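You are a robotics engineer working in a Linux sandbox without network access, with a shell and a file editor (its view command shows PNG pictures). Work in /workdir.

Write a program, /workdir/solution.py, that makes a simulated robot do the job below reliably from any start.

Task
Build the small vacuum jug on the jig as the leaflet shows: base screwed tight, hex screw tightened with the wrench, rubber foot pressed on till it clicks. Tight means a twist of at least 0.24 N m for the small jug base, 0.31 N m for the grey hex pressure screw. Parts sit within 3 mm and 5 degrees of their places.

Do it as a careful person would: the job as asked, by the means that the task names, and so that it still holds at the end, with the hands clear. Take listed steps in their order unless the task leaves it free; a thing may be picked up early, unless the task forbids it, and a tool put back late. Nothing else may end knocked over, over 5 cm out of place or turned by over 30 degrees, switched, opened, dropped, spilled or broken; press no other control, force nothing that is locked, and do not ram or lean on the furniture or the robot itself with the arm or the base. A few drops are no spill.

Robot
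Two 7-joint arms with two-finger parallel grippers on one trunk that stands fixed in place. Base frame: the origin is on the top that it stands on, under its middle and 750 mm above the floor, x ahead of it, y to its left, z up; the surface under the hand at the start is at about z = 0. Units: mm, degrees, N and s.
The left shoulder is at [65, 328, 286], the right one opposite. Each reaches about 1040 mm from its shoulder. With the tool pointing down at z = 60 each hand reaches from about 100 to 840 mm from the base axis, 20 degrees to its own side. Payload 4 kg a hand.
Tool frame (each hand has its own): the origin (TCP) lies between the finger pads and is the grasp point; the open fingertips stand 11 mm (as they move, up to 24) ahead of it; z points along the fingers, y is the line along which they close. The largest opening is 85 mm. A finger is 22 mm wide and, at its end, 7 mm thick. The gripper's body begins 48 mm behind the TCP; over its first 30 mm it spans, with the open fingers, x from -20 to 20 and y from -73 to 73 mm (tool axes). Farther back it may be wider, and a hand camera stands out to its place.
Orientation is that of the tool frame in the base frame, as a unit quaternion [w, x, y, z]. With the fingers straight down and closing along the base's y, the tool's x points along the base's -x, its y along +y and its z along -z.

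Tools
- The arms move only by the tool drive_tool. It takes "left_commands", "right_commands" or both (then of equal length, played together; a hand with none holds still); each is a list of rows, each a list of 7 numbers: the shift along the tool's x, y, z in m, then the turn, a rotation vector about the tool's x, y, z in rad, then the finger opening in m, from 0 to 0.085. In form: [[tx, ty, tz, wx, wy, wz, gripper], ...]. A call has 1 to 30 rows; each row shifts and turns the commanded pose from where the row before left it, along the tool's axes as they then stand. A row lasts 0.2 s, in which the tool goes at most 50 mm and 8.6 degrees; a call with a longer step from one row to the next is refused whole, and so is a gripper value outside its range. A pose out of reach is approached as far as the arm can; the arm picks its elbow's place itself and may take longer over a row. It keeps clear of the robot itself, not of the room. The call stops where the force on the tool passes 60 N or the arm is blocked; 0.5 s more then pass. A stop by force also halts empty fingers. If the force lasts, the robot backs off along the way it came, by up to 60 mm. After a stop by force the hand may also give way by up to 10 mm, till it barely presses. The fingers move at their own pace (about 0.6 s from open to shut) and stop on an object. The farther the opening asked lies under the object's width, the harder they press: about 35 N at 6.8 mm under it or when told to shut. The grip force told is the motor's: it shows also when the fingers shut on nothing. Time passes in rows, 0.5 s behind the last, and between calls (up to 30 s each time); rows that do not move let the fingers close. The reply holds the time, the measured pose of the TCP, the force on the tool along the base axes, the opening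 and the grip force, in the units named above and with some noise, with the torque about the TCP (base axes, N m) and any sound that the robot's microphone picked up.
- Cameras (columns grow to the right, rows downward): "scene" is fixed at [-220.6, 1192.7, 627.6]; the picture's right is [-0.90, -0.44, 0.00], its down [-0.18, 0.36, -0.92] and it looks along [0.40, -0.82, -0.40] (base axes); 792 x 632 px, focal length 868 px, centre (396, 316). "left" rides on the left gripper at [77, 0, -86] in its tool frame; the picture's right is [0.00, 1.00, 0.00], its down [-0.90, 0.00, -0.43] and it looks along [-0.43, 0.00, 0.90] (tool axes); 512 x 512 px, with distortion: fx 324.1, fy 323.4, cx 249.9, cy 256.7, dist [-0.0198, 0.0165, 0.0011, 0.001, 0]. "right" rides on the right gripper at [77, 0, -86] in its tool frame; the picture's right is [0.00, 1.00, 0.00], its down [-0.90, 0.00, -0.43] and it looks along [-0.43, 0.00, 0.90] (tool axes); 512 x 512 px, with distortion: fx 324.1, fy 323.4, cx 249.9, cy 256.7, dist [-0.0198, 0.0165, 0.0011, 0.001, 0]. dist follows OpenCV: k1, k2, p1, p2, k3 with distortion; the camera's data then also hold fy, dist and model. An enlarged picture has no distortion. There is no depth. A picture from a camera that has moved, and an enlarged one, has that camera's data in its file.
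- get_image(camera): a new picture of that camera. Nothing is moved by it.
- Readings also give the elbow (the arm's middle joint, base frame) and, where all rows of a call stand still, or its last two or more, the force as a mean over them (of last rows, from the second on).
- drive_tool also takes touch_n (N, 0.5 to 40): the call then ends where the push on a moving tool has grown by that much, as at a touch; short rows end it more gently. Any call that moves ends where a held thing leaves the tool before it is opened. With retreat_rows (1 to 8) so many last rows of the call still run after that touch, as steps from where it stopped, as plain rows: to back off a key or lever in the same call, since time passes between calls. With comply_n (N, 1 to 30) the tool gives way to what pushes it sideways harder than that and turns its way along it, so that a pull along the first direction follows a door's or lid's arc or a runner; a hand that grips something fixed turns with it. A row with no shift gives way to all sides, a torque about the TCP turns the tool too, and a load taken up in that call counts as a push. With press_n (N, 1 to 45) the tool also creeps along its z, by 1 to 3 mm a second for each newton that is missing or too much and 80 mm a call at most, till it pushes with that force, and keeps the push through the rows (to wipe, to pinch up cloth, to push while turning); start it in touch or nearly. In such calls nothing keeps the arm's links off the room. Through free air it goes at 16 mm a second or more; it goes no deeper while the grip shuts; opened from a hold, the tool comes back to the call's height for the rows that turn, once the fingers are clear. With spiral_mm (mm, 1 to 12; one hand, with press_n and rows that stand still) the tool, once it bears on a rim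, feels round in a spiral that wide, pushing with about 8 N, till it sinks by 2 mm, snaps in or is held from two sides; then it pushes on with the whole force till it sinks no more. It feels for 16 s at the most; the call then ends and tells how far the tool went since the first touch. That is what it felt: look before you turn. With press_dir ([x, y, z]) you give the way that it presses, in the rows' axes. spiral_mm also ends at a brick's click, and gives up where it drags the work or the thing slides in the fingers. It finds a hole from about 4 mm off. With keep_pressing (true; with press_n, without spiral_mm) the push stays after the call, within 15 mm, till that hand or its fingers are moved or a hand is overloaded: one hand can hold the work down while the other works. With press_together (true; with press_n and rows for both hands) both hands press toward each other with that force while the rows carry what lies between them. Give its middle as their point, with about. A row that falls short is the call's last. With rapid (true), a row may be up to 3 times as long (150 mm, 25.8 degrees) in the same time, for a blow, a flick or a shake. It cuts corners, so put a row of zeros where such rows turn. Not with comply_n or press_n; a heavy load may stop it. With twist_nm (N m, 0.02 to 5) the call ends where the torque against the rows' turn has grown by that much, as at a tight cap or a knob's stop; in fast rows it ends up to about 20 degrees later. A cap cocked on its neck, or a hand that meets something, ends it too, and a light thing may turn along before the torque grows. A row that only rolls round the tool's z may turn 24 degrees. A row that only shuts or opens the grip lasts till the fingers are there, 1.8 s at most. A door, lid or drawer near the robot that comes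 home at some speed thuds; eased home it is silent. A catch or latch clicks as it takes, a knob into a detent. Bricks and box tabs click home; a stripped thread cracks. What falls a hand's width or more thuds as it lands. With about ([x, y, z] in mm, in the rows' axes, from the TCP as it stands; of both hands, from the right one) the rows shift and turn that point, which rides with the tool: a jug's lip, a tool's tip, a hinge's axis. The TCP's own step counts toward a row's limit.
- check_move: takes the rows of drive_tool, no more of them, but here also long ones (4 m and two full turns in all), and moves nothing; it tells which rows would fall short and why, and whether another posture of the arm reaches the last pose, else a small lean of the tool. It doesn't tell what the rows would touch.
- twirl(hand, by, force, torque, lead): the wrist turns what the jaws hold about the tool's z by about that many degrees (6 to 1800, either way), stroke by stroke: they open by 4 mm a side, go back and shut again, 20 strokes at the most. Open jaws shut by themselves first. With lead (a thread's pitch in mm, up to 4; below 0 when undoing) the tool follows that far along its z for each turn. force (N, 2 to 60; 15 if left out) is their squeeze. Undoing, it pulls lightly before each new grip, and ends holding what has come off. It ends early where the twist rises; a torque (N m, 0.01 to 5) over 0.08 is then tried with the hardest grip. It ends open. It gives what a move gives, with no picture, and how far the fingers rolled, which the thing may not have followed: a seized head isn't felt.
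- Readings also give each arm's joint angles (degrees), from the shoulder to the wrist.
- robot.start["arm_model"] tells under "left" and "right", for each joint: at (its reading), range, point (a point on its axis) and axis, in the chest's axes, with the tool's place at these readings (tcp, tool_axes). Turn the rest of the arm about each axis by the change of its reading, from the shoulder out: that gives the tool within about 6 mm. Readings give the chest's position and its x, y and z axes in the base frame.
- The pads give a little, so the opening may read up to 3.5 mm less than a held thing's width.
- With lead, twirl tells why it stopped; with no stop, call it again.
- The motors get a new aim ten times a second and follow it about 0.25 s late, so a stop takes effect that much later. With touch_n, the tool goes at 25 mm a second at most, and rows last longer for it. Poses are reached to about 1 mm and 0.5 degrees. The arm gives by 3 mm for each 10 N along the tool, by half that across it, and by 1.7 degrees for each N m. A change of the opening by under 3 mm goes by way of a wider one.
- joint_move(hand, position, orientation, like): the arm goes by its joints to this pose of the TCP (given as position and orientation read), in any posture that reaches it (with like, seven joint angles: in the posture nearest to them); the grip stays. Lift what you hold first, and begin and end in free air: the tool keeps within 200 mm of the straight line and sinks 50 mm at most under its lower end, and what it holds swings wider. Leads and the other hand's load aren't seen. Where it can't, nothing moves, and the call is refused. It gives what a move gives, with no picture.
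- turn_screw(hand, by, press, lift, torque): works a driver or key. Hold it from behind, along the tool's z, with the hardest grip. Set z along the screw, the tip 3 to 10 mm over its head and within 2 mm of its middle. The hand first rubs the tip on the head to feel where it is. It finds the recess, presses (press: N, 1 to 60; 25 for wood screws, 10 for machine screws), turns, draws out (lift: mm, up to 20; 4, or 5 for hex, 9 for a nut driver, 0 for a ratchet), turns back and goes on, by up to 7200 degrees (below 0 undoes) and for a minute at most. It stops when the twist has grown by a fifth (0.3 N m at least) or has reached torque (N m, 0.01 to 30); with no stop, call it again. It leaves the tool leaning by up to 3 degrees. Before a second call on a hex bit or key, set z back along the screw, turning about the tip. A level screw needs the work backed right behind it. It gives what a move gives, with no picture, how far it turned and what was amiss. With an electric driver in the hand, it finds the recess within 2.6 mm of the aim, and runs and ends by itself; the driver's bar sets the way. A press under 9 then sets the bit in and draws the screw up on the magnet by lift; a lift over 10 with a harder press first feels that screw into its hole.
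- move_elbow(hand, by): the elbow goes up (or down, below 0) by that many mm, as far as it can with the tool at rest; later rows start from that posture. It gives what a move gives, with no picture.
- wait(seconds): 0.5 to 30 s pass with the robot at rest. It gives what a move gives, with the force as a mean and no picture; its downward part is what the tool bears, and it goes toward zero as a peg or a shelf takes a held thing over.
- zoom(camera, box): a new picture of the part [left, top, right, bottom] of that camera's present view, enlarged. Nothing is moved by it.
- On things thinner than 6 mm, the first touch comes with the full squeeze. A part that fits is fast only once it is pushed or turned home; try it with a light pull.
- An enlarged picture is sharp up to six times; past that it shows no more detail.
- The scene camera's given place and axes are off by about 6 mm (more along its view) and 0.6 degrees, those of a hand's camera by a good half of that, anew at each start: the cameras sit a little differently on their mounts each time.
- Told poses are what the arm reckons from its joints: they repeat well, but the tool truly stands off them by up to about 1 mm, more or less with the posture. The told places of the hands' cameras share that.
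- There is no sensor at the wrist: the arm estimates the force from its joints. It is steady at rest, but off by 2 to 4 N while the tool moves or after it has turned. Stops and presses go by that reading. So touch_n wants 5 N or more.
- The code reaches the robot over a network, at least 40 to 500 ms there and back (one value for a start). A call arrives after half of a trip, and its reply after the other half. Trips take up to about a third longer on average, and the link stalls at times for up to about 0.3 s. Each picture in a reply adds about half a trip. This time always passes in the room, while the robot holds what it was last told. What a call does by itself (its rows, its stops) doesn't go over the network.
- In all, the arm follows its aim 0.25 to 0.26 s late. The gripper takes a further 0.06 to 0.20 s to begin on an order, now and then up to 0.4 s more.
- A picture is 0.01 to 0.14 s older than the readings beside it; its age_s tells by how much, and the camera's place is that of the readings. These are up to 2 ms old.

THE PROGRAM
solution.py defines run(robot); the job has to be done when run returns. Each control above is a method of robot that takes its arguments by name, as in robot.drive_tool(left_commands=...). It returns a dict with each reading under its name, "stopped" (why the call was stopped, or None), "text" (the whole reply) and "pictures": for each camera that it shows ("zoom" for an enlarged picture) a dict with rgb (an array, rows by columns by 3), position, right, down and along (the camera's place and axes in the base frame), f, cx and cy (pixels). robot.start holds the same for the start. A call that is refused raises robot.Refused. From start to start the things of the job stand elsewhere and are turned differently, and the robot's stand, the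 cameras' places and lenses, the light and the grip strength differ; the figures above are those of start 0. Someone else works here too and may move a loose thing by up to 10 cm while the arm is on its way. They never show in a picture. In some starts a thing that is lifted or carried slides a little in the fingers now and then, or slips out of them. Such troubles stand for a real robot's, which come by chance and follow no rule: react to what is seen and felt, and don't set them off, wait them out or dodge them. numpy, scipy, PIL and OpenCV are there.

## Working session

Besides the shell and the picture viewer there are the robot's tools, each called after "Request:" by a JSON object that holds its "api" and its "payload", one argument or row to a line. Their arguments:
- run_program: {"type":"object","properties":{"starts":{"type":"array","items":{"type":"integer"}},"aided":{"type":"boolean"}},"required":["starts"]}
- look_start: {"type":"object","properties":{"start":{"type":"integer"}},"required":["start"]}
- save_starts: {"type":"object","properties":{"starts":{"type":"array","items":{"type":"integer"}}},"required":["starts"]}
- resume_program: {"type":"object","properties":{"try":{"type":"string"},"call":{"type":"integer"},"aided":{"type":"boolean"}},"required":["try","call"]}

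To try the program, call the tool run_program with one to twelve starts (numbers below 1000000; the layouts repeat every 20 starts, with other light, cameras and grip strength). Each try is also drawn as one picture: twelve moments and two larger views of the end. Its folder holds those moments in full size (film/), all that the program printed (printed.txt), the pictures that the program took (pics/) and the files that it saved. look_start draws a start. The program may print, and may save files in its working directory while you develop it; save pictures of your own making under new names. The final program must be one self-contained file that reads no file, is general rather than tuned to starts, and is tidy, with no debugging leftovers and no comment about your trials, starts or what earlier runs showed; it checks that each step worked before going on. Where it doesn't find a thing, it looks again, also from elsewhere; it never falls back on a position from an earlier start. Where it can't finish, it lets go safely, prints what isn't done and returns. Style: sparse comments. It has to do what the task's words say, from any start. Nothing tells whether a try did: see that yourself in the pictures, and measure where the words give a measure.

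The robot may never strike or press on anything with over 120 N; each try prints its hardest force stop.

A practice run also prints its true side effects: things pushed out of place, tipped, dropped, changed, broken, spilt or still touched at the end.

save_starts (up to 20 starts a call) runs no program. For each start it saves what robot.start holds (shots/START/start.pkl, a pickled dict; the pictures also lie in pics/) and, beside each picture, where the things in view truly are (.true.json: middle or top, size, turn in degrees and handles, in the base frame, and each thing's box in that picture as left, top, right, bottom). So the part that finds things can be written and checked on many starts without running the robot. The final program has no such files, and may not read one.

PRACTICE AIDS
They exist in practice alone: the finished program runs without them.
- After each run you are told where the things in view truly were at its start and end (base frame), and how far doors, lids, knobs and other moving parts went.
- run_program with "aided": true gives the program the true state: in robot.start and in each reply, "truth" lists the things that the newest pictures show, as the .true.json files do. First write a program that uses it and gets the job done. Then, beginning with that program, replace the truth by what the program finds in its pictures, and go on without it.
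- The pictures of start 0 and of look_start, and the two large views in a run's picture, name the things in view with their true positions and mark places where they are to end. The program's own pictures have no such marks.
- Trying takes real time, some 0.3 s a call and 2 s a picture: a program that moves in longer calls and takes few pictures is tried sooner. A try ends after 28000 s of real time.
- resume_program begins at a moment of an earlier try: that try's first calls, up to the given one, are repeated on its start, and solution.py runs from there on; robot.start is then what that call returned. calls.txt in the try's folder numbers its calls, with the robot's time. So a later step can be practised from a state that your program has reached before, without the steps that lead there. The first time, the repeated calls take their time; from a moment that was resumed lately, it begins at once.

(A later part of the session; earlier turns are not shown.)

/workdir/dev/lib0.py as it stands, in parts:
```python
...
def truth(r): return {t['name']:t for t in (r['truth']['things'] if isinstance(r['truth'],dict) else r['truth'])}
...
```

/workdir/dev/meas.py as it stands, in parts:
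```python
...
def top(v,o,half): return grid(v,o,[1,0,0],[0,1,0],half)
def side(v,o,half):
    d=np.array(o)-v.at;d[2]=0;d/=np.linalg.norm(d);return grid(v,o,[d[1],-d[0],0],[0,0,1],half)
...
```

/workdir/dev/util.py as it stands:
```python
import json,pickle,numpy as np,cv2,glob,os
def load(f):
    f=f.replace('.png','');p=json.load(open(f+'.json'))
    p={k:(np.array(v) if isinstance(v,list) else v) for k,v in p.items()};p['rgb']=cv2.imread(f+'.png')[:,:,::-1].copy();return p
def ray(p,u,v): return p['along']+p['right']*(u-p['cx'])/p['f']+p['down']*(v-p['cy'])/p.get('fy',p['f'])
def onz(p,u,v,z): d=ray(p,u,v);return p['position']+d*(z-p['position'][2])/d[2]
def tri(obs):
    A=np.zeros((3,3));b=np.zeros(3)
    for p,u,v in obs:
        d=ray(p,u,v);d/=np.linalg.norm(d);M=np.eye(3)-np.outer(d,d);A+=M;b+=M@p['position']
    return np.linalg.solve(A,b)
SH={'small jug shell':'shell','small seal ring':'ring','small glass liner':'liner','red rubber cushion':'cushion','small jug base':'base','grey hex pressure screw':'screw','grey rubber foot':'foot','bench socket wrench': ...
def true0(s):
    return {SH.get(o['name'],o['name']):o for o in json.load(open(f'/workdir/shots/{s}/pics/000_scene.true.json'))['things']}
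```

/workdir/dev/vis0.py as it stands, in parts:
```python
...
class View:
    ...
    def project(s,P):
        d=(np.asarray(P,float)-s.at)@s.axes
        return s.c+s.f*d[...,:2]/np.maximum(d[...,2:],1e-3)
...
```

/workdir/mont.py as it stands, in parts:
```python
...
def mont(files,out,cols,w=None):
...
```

View /workdir/v/a.png

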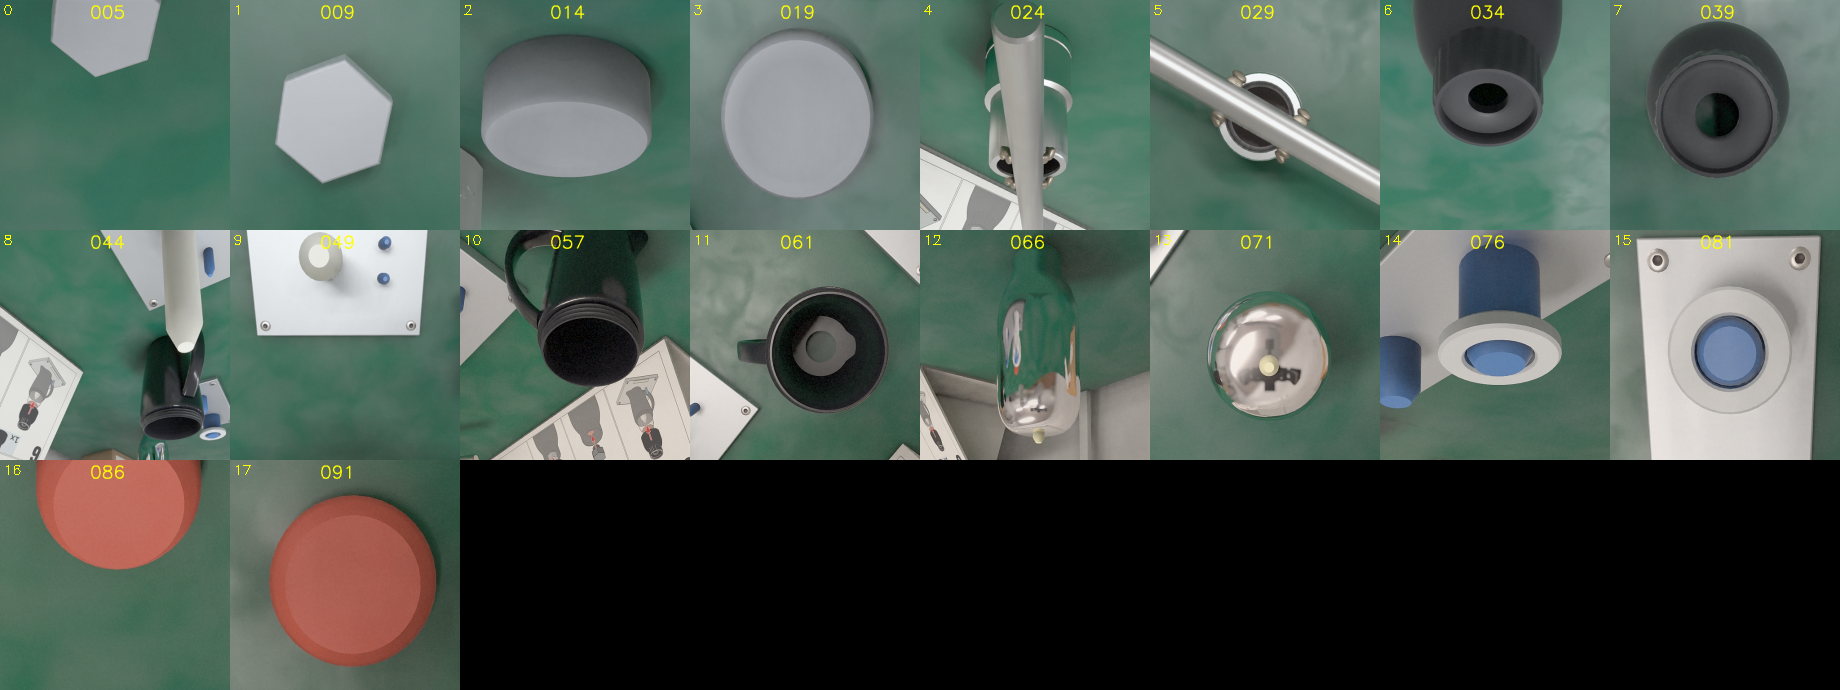

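Request:
{"api": "run_program", "payload": {
  "starts": [2,3,4,5,6,7,8,9,13,17,19,20],
  "aided": true
}}

```text
start 2: the program ran to its end; ended at 49 s after 24 calls; force stops 0; side effects: none; picture: runs/017_start2/film.png
truly, at the start (base frame, mm): small jug shell middle [235.0, 137.0, 53.0], turned 23.0 degrees; small seal ring middle [385.0, 386.0, 37.0], turned -90.0 degrees; small glass liner middle [273.0, 329.0, 66.0], turned 13.0 degrees; red rubber cushion middle [487.0, 422.0, 7.0], turned -5.0 degrees; small jug base middle [307.0, -104.0, 38.0], turned -171.0 degrees; grey hex pressure screw middle [393.0, -67.0, 11.0], turned 4.0 degrees; grey rubber foot middle [142.0, -252.0, 11.0], turned -100.0 degrees; leaflet middle [563.0, 112.0, 133.0], turned -96.0 degrees; bench socket wrench middle [407.0, -263.0, 36.0], turned -70.0 degrees
truly, at the end (base frame, mm): small jug shell middle [235.0, 137.0, 53.0], turned 23.0 degrees; small seal ring middle [385.0, 386.0, 37.0], turned -90.0 degrees; small glass liner middle [273.0, 329.0, 66.0], turned 13.0 degrees; red rubber cushion middle [487.0, 422.0, 7.0], turned -5.0 degrees; small jug base middle [307.0, -104.0, 38.0], turned -171.0 degrees; grey hex pressure screw middle [393.0, -67.0, 11.0], turned 4.0 degrees; grey rubber foot middle [142.0, -252.0, 11.0], turned -100.0 degrees; bench socket wrench middle [407.0, -263.0, 36.0], turned -70.0 degrees

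start 3: the program ran to its end; ended at 38 s after 24 calls; force stops 0; side effects: none; picture: runs/017_start3/film.png
truly, at the start (base frame, mm): small jug shell middle [253.0, 355.0, 53.0], turned -90.0 degrees; small seal ring middle [385.0, 286.0, 37.0], turned -90.0 degrees; small glass liner middle [211.0, 210.0, 66.0], turned 41.0 degrees; red rubber cushion middle [272.0, 121.0, 7.0], turned -142.0 degrees; small jug base middle [162.0, -69.0, 38.0], turned 111.0 degrees; grey hex pressure screw middle [235.0, -334.0, 11.0], turned -90.0 degrees; grey rubber foot middle [137.0, -214.0, 11.0], turned -34.0 degrees; leaflet middle [553.0, -28.0, 133.0], turned -91.0 degrees; bench socket wrench middle [369.0, -277.0, 36.0], turned -108.0 degrees
truly, at the end (base frame, mm): small jug shell middle [253.0, 355.0, 53.0], turned -90.0 degrees; small seal ring middle [385.0, 286.0, 37.0], turned -90.0 degrees; small glass liner middle [211.0, 210.0, 66.0], turned 41.0 degrees; red rubber cushion middle [272.0, 121.0, 7.0], turned -142.0 degrees; small jug base middle [162.0, -69.0, 38.0], turned 111.0 degrees; grey hex pressure screw middle [235.0, -334.0, 11.0], turned -90.0 degrees; grey rubber foot middle [137.0, -214.0, 11.0], turned -34.0 degrees; bench socket wrench middle [369.0, -277.0, 36.0], turned -108.0 degrees

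start 4: the program ran to its end; ended at 43 s after 24 calls; force stops 0; side effects: none; picture: runs/017_start4/film.png
truly, at the start (base frame, mm): small jug shell middle [69.0, 197.0, 53.0], turned 111.0 degrees; small seal ring middle [335.0, 336.0, 37.0], turned -90.0 degrees; small glass liner middle [366.0, -168.0, 66.0], turned -135.0 degrees; red rubber cushion middle [338.0, 151.0, 7.0], turned -83.0 degrees; small jug base middle [128.0, 2.0, 38.0], turned 41.0 degrees; grey hex pressure screw middle [163.0, -271.0, 11.0], turned -172.0 degrees; grey rubber foot middle [332.0, -464.0, 11.0], turned -140.0 degrees; leaflet middle [569.0, -10.0, 133.0], turned -90.0 degrees; bench socket wrench middle [241.0, -231.0, 36.0], turned -83.0 degrees; box of rubber feet middle [595.0, -470.0, 35.0], turned -94.0 degrees
truly, at the end (base frame, mm): small jug shell middle [69.0, 197.0, 53.0], turned 111.0 degrees; small seal ring middle [335.0, 336.0, 37.0], turned -90.0 degrees; small glass liner middle [366.0, -168.0, 66.0], turned -135.0 degrees; red rubber cushion middle [338.0, 151.0, 7.0], turned -83.0 degrees; small jug base middle [128.0, 2.0, 38.0], turned 41.0 degrees; grey hex pressure screw middle [163.0, -271.0, 11.0], turned -172.0 degrees; grey rubber foot middle [332.0, -464.0, 11.0], turned -140.0 degrees; bench socket wrench middle [241.0, -231.0, 36.0], turned -83.0 degrees; box of rubber feet middle [595.0, -470.0, 35.0], turned -94.0 degrees

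start 5: the program ran to its end; ended at 42 s after 24 calls; force stops 0; side effects: none; picture: runs/017_start5/film.png
truly, at the start (base frame, mm): small jug shell middle [152.0, 97.0, 53.0], turned 150.0 degrees; small seal ring middle [385.0, 286.0, 37.0], turned -90.0 degrees; small glass liner middle [358.0, 112.0, 66.0], turned 72.0 degrees; red rubber cushion middle [217.0, 1.0, 7.0], turned 174.0 degrees; small jug base middle [201.0, -240.0, 38.0], turned 109.0 degrees; grey hex pressure screw middle [198.0, -445.0, 11.0], turned -151.0 degrees; grey rubber foot middle [199.0, -86.0, 11.0], turned -27.0 degrees; leaflet middle [566.0, -76.0, 133.0], turned -85.0 degrees; bench socket wrench middle [334.0, -274.0, 36.0], turned -98.0 degrees
truly, at the end (base frame, mm): small jug shell middle [152.0, 97.0, 53.0], turned 150.0 degrees; small seal ring middle [385.0, 286.0, 37.0], turned -90.0 degrees; small glass liner middle [358.0, 112.0, 66.0], turned 72.0 degrees; red rubber cushion middle [217.0, 1.0, 7.0], turned 174.0 degrees; small jug base middle [201.0, -240.0, 38.0], turned 109.0 degrees; grey hex pressure screw middle [198.0, -445.0, 11.0], turned -151.0 degrees; grey rubber foot middle [199.0, -86.0, 11.0], turned -27.0 degrees; bench socket wrench middle [334.0, -274.0, 36.0], turned -98.0 degrees

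start 6: the program ran to its end; ended at 41 s after 24 calls; force stops 0; side effects: none; picture: runs/017_start6/film.png
truly, at the start (base frame, mm): small jug shell middle [382.0, 119.0, 53.0], turned 134.0 degrees; small seal ring middle [385.0, 286.0, 37.0], turned -90.0 degrees; small glass liner middle [139.0, 192.0, 66.0], turned 174.0 degrees; red rubber cushion middle [207.0, 82.0, 7.0], turned -155.0 degrees; small jug base middle [320.0, -310.0, 38.0], turned -109.0 degrees; grey hex pressure screw middle [318.0, -204.0, 11.0], turned -98.0 degrees; grey rubber foot middle [274.0, -429.0, 11.0], turned -151.0 degrees; leaflet middle [596.0, 43.0, 133.0], turned -95.0 degrees; bench socket wrench middle [442.0, -311.0, 36.0], turned -108.0 degrees; box of rubber feet middle [645.0, -520.0, 35.0], turned -94.0 degrees
truly, at the end (base frame, mm): small jug shell middle [382.0, 119.0, 53.0], turned 134.0 degrees; small seal ring middle [385.0, 286.0, 37.0], turned -90.0 degrees; small glass liner middle [139.0, 192.0, 66.0], turned 174.0 degrees; red rubber cushion middle [207.0, 82.0, 7.0], turned -155.0 degrees; small jug base middle [320.0, -310.0, 38.0], turned -109.0 degrees; grey hex pressure screw middle [318.0, -204.0, 11.0], turned -98.0 degrees; grey rubber foot middle [274.0, -429.0, 11.0], turned -151.0 degrees; bench socket wrench middle [442.0, -311.0, 36.0], turned -108.0 degrees

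start 7: the program ran to its end; ended at 40 s after 24 calls; force stops 0; side effects: none; picture: runs/017_start7/film.png
truly, at the start (base frame, mm): small jug shell middle [343.0, 201.0, 53.0], turned 121.0 degrees; small seal ring middle [385.0, 386.0, 37.0], turned -90.0 degrees; small glass liner middle [444.0, 71.0, 66.0], turned 47.0 degrees; red rubber cushion middle [196.0, 150.0, 7.0], turned -81.0 degrees; small jug base middle [234.0, -144.0, 38.0], turned -139.0 degrees; grey hex pressure screw middle [243.0, -4.0, 11.0], turned -93.0 degrees; grey rubber foot middle [242.0, -286.0, 11.0], turned -64.0 degrees; leaflet middle [615.0, 47.0, 133.0], turned -90.0 degrees; bench socket wrench middle [408.0, -245.0, 36.0], turned -79.0 degrees
truly, at the end (base frame, mm): small jug shell middle [343.0, 201.0, 53.0], turned 121.0 degrees; small seal ring middle [385.0, 386.0, 37.0], turned -90.0 degrees; small glass liner middle [444.0, 71.0, 66.0], turned 47.0 degrees; red rubber cushion middle [196.0, 150.0, 7.0], turned -81.0 degrees; small jug base middle [234.0, -144.0, 38.0], turned -139.0 degrees; grey hex pressure screw middle [243.0, -4.0, 11.0], turned -93.0 degrees; grey rubber foot middle [242.0, -286.0, 11.0], turned -64.0 degrees; bench socket wrench middle [408.0, -245.0, 36.0], turned -79.0 degrees

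start 8: the program ran to its end; ended at 43 s after 24 calls; force stops 0; side effects: none; picture: runs/017_start8/film.png
truly, at the start (base frame, mm): small jug shell middle [495.0, 329.0, 53.0], turned -63.0 degrees; small seal ring middle [385.0, 286.0, 37.0], turned -90.0 degrees; small glass liner middle [122.0, 234.0, 66.0], turned 30.0 degrees; red rubber cushion middle [293.0, 106.0, 7.0], turned -144.0 degrees; small jug base middle [432.0, -67.0, 38.0], turned 121.0 degrees; grey hex pressure screw middle [291.0, -339.0, 11.0], turned -25.0 degrees; grey rubber foot middle [299.0, -487.0, 11.0], turned 104.0 degrees; leaflet middle [594.0, 1.0, 133.0], turned -90.0 degrees; bench socket wrench middle [446.0, -321.0, 36.0], turned -96.0 degrees
truly, at the end (base frame, mm): small jug shell middle [495.0, 329.0, 53.0], turned -63.0 degrees; small seal ring middle [385.0, 286.0, 37.0], turned -90.0 degrees; small glass liner middle [122.0, 234.0, 66.0], turned 30.0 degrees; red rubber cushion middle [293.0, 106.0, 7.0], turned -144.0 degrees; small jug base middle [432.0, -67.0, 38.0], turned 121.0 degrees; grey hex pressure screw middle [291.0, -339.0, 11.0], turned -25.0 degrees; grey rubber foot middle [299.0, -487.0, 11.0], turned 104.0 degrees; bench socket wrench middle [446.0, -321.0, 36.0], turned -96.0 degrees

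start 9: the program ran to its end; ended at 41 s after 24 calls; force stops 0; side effects: none; picture: runs/017_start9/film.png
truly, at the start (base frame, mm): small jug shell middle [182.0, 56.0, 53.0], turned -112.0 degrees; small seal ring middle [335.0, 436.0, 37.0], turned -90.0 degrees; small glass liner middle [271.0, 273.0, 66.0], turned 143.0 degrees; red rubber cushion middle [394.0, 140.0, 7.0], turned -52.0 degrees; small jug base middle [137.0, 240.0, 38.0], turned -94.0 degrees; grey hex pressure screw middle [378.0, 40.0, 11.0], turned 169.0 degrees; grey rubber foot middle [246.0, -278.0, 11.0], turned -81.0 degrees; box of cushions middle [605.0, 560.0, 30.0], turned -85.0 degrees; bench socket wrench middle [394.0, -117.0, 36.0], turned -101.0 degrees; leaflet middle [561.0, 108.0, 133.0], turned -90.0 degrees
truly, at the end (base frame, mm): small jug shell middle [182.0, 56.0, 53.0], turned -112.0 degrees; small seal ring middle [335.0, 436.0, 37.0], turned -90.0 degrees; small glass liner middle [271.0, 273.0, 66.0], turned 143.0 degrees; red rubber cushion middle [394.0, 140.0, 7.0], turned -52.0 degrees; small jug base middle [137.0, 240.0, 38.0], turned -94.0 degrees; grey hex pressure screw middle [378.0, 40.0, 11.0], turned 169.0 degrees; grey rubber foot middle [246.0, -278.0, 11.0], turned -81.0 degrees

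start 13: the program ran to its end; ended at 39 s after 24 calls; force stops 0; side effects: none; picture: runs/017_start13/film.png
truly, at the start (base frame, mm): small jug shell middle [284.0, 225.0, 53.0], turned -130.0 degrees; small seal ring middle [385.0, 386.0, 37.0], turned -90.0 degrees; small glass liner middle [490.0, 288.0, 66.0], turned 18.0 degrees; red rubber cushion middle [186.0, 83.0, 7.0], turned -58.0 degrees; grey hex pressure screw middle [364.0, -260.0, 11.0], turned 87.0 degrees; grey rubber foot middle [161.0, -336.0, 11.0], turned 120.0 degrees; bench socket wrench middle [412.0, -114.0, 36.0], turned -111.0 degrees; leaflet middle [597.0, -12.0, 133.0], turned -86.0 degrees; box of rubber feet middle [645.0, -420.0, 35.0], turned -94.0 degrees
truly, at the end (base frame, mm): small jug shell middle [284.0, 225.0, 53.0], turned -130.0 degrees; small seal ring middle [385.0, 386.0, 37.0], turned -90.0 degrees; small glass liner middle [490.0, 288.0, 66.0], turned 18.0 degrees; red rubber cushion middle [186.0, 83.0, 7.0], turned -58.0 degrees; grey hex pressure screw middle [364.0, -260.0, 11.0], turned 87.0 degrees; grey rubber foot middle [161.0, -336.0, 11.0], turned 120.0 degrees

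start 17: the program ran to its end; ended at 43 s after 24 calls; force stops 0; side effects: none; picture: runs/017_start17/film.png
truly, at the start (base frame, mm): small jug shell middle [81.0, 208.0, 53.0], turned -115.0 degrees; small seal ring middle [335.0, 536.0, 37.0], turned -90.0 degrees; small glass liner middle [297.0, 352.0, 66.0], turned -177.0 degrees; red rubber cushion middle [199.0, 418.0, 7.0], turned 48.0 degrees; small jug base middle [84.0, -163.0, 38.0], turned 14.0 degrees; grey hex pressure screw middle [98.0, 41.0, 11.0], turned 88.0 degrees; grey rubber foot middle [336.0, -216.0, 11.0], turned -43.0 degrees; leaflet middle [558.0, 238.0, 133.0], turned -90.0 degrees; bench socket wrench middle [406.0, 6.0, 36.0], turned -92.0 degrees; box of cushions middle [605.0, 660.0, 30.0], turned -85.0 degrees; box of rubber feet middle [595.0, -270.0, 35.0], turned -94.0 degrees
truly, at the end (base frame, mm): small jug shell middle [81.0, 208.0, 53.0], turned -115.0 degrees; small seal ring middle [335.0, 536.0, 37.0], turned -90.0 degrees; small glass liner middle [297.0, 352.0, 66.0], turned -177.0 degrees; red rubber cushion middle [199.0, 418.0, 7.0], turned 48.0 degrees; small jug base middle [84.0, -163.0, 38.0], turned 14.0 degrees; grey hex pressure screw middle [98.0, 41.0, 11.0], turned 88.0 degrees; grey rubber foot middle [336.0, -216.0, 11.0], turned -43.0 degrees

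start 19: the program ran to its end; ended at 41 s after 24 calls; force stops 0; side effects: none; picture: runs/017_start19/film.png
truly, at the start (base frame, mm): small jug shell middle [339.0, 152.0, 53.0], turned 105.0 degrees; small seal ring middle [335.0, 336.0, 37.0], turned -90.0 degrees; small glass liner middle [67.0, 201.0, 66.0], turned -100.0 degrees; red rubber cushion middle [249.0, 408.0, 7.0], turned -111.0 degrees; small jug base middle [122.0, 76.0, 38.0], turned 174.0 degrees; grey hex pressure screw middle [368.0, -34.0, 11.0], turned 175.0 degrees; grey rubber foot middle [254.0, -246.0, 11.0], turned 117.0 degrees; leaflet middle [559.0, -48.0, 133.0], turned -93.0 degrees; bench socket wrench middle [384.0, -253.0, 36.0], turned -98.0 degrees; box of cushions middle [605.0, 460.0, 30.0], turned -85.0 degrees
truly, at the end (base frame, mm): small jug shell middle [339.0, 152.0, 53.0], turned 105.0 degrees; small seal ring middle [335.0, 336.0, 37.0], turned -90.0 degrees; small glass liner middle [67.0, 201.0, 66.0], turned -100.0 degrees; red rubber cushion middle [249.0, 408.0, 7.0], turned -111.0 degrees; small jug base middle [122.0, 76.0, 38.0], turned 174.0 degrees; grey hex pressure screw middle [368.0, -34.0, 11.0], turned 175.0 degrees; grey rubber foot middle [254.0, -246.0, 11.0], turned 117.0 degrees; bench socket wrench middle [384.0, -253.0, 36.0], turned -98.0 degrees; box of rubber feet middle [595.0, -470.0, 35.0], turned -94.0 degrees

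start 20: the program ran to its end; ended at 43 s after 24 calls; force stops 0; side effects: none; picture: runs/017_start20/film.png
truly, at the start (base frame, mm): small jug shell middle [295.0, 240.0, 53.0], turned 17.0 degrees; small seal ring middle [385.0, 486.0, 37.0], turned -90.0 degrees; small glass liner middle [378.0, 275.0, 29.0], turned -174.0 degrees; red rubber cushion middle [485.0, 370.0, 7.0], turned 145.0 degrees; small jug base middle [294.0, -4.0, 38.0], turned -98.0 degrees; grey hex pressure screw middle [272.0, -89.0, 11.0], turned 160.0 degrees; grey rubber foot middle [397.0, -298.0, 11.0], turned -42.0 degrees; bench socket wrench middle [448.0, -107.0, 36.0], turned -91.0 degrees; leaflet middle [593.0, 79.0, 133.0], turned -89.0 degrees
truly, at the end (base frame, mm): small jug shell middle [295.0, 240.0, 53.0], turned 17.0 degrees; small seal ring middle [385.0, 486.0, 37.0], turned -90.0 degrees; small glass liner middle [378.0, 275.0, 29.0], turned -174.0 degrees; red rubber cushion middle [485.0, 370.0, 7.0], turned 145.0 degrees; small jug base middle [294.0, -4.0, 38.0], turned -98.0 degrees; grey hex pressure screw middle [272.0, -89.0, 11.0], turned 160.0 degrees; grey rubber foot middle [397.0, -298.0, 11.0], turned -42.0 degrees
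```

```bash
cd /workdir && python3 - <<'E'
import sys;sys.path.insert(0,'/workdir/dev');sys.path.insert(0,'/workdir')
from meas import *
ML=np.array([-1,-2.75,.6,-.16,-.14,.35]);MR=np.array([3.22,.15,3.17,.08,.06,0])
g=lambda n,m:View(load(f'runs/003_start1/pics/{n:03d}_zoom'),m)
mont([side(g(57,ML),[387.3,89.2,55],70),side(g(66,ML),[498,293,70],75),side(g(34,MR),[181,-60,40],45),side(g(24,MR),[401,-274,40],45),side(g(14,MR),[170,-334,10],35),top(g(61,ML),[387.3,89.2,70],75)],'v/a.png',3)
E
```

```text
(no output)
```

View /workdir/v/a.png

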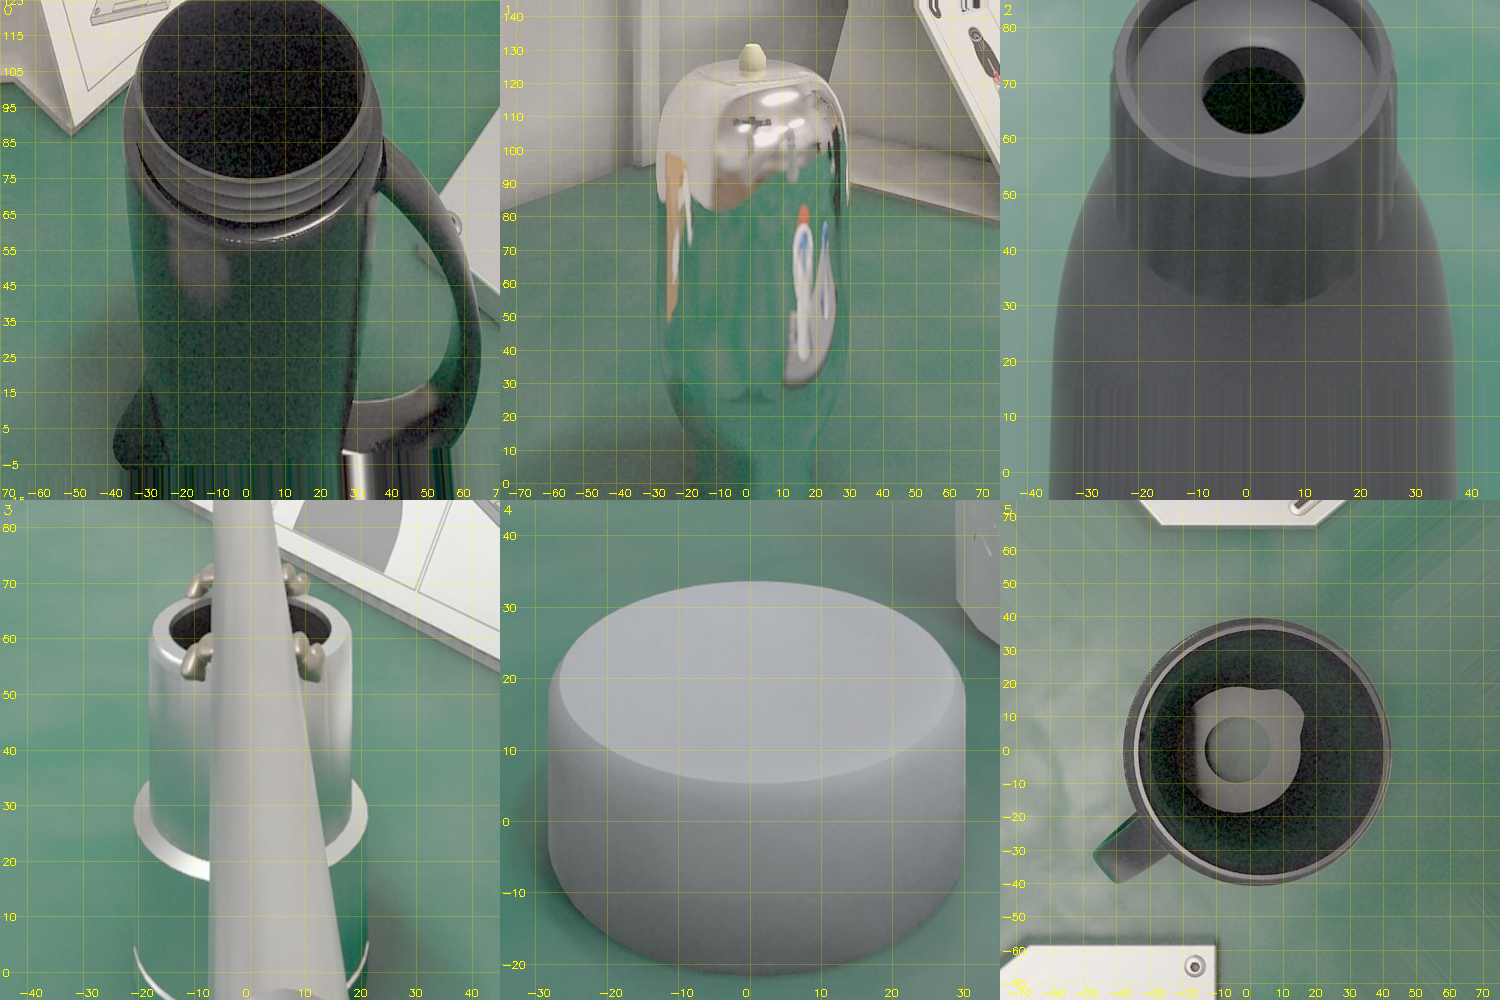

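```bash
cd /workdir && cat >> dev/util.py <<'E'
def truths(d):
    T={SH.get(k,k):v for k,v in json.load(open(d+'/truth.json')).items()};out={}
    for k,t in T.items():
        c=np.array(t['centre'],float);a=np.radians(t['yaw'])
        if k=='shell': c[:2]+=11*np.array([np.cos(a),np.sin(a)])
        out[k]=np.array([c[0],c[1],t['yaw'],t['tilt']])
    out['jig']=np.r_[out['ring'][:2]-[60,346],0,0]
    return out
E
python3 - <<'E'
import sys;sys.path.insert(0,'/workdir/dev');sys.path.insert(0,'/workdir')
from meas import *
np.set_printoptions(suppress=True,precision=2,linewidth=170)
S={}
for d in sorted(glob.glob('runs/017_*')):
    T=truths(d)
    for f in sorted(glob.glob(d+'/pics/*zoom.png')):
        v=View(load(f));im=cv2.GaussianBlur(v.rgb.astype(np.float32),(0,0),1)
        g=(im[...,1]>1.15*im[...,0])&(im[...,1]>1.05*im[...,2]);b=np.median(im[g],0);S.setdefault('bench',[]).append(np.r_[b,b[1]])
        for k,z,off in [('shell',106,0),('base',70,16),('cushion',15,0),('foot',22,0),('screw',22,0),('wrench',65,0),('liner',129,0),('ring',42,0),('ring',40,17),('jig',10,40),('liner',120,14)]:
            if T[k][3]:continue
            u=v.project([T[k][0]+off,T[k][1],z])
            if 8<u[0]<504 and 8<u[1]<300:
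                p=im[int(u[1]+.5),int(u[0]+.5)]
                if z==129:
                    w=im[int(u[1])-6:int(u[1])+7,int(u[0])-6:int(u[0])+7].reshape(-1,3);p=w[(np.minimum(w[:,0],w[:,1])-w[:,2]).argmax()]
                S.setdefault(k+str(z),[]).append(np.r_[p,b[1]])
for k,a in S.items():
    a=np.array(a);q=lambda x:np.percentile(x,[2,15,50,85,98]);l=np.log(a+8)
    print(f'{k:10s}',len(a),'G',q(a[:,1]).round(),'G/b',q(a[:,1]/a[:,3]),'r-g',q(l[:,0]-l[:,1]),'b-g',q(l[:,2]-l[:,1]))
ims=[]
for d in sorted(glob.glob('runs/017_*')):
    fs=sorted(glob.glob(d+'/pics/*zoom.png'));ims+=[cv2.imread(fs[1])[:400],cv2.imread(fs[5])[:400]]
mont(ims,'v/a.png',6,320)
E
```

```text
bench      96 G [58. 66. 75. 85. 95.] G/b [1. 1. 1. 1. 1.] r-g [-0.59 -0.57 -0.51 -0.47 -0.43] b-g [-0.27 -0.24 -0.19 -0.16 -0.13]
base70     40 G [24. 36. 47. 58. 73.] G/b [0.31 0.49 0.63 0.73 0.84] r-g [-0.03 -0.02  0.01  0.05  0.1 ] b-g [-0.09 -0.    0.03  0.08  0.12]
cushion15  47 G [52. 64. 74. 89. 96.] G/b [0.76 0.84 1.01 1.13 1.18] r-g [0.77 0.81 0.84 0.89 0.94] b-g [-0.24 -0.2  -0.14 -0.11 -0.08]
wrench65   40 G [ 61.  92. 157. 206. 228.] G/b [0.98 1.23 2.22 2.69 3.27] r-g [-0.01  0.    0.02  0.07  0.11] b-g [-0.17 -0.07 -0.01  0.01  0.02]
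jig10      69 G [161. 179. 211. 239. 255.] G/b [2.19 2.49 2.8  3.17 3.35] r-g [-0.04 -0.03 -0.    0.03  0.05] b-g [-0.1  -0.03  0.01  0.04  0.07]
shell106   28 G [ 1.  2.  4. 36. 66.] G/b [0.01 0.03 0.05 0.48 0.89] r-g [-0.19 -0.13 -0.09 -0.01  0.02] b-g [-0.09 -0.05  0.    0.07  0.15]
liner129   16 G [171. 178. 206. 227. 243.] G/b [2.53 2.58 2.84 3.13 3.42] r-g [0.   0.   0.03 0.04 0.05] b-g [-0.28 -0.25 -0.22 -0.13 -0.12]
ring42     33 G [ 75.  92. 111. 143. 150.] G/b [1.08 1.16 1.66 1.84 1.89] r-g [-0.47 -0.44 -0.31 -0.24 -0.19] b-g [0.3  0.34 0.4  0.48 0.52]
ring40     33 G [117. 142. 193. 227. 243.] G/b [1.61 1.92 2.58 3.01 3.13] r-g [-0.05 -0.03 -0.01  0.01  0.03] b-g [-0.03 -0.03  0.02  0.04  0.07]
liner120   18 G [117. 126. 163. 187. 209.] G/b [1.76 2.04 2.23 2.49 2.79] r-g [0.01 0.02 0.04 0.07 0.09] b-g [-0.05 -0.03 -0.01  0.01  0.02]
screw22    43 G [133. 151. 175. 200. 221.] G/b [1.94 2.08 2.29 2.5  2.75] r-g [-0.06 -0.04 -0.01  0.03  0.06] b-g [-0.04 -0.    0.04  0.07  0.11]
foot22     24 G [ 99. 114. 129. 150. 164.] G/b [1.42 1.65 1.75 1.83 1.97] r-g [-0.04 -0.04 -0.02  0.01  0.06] b-g [-0.04  0.02  0.06  0.08  0.1 ]
```

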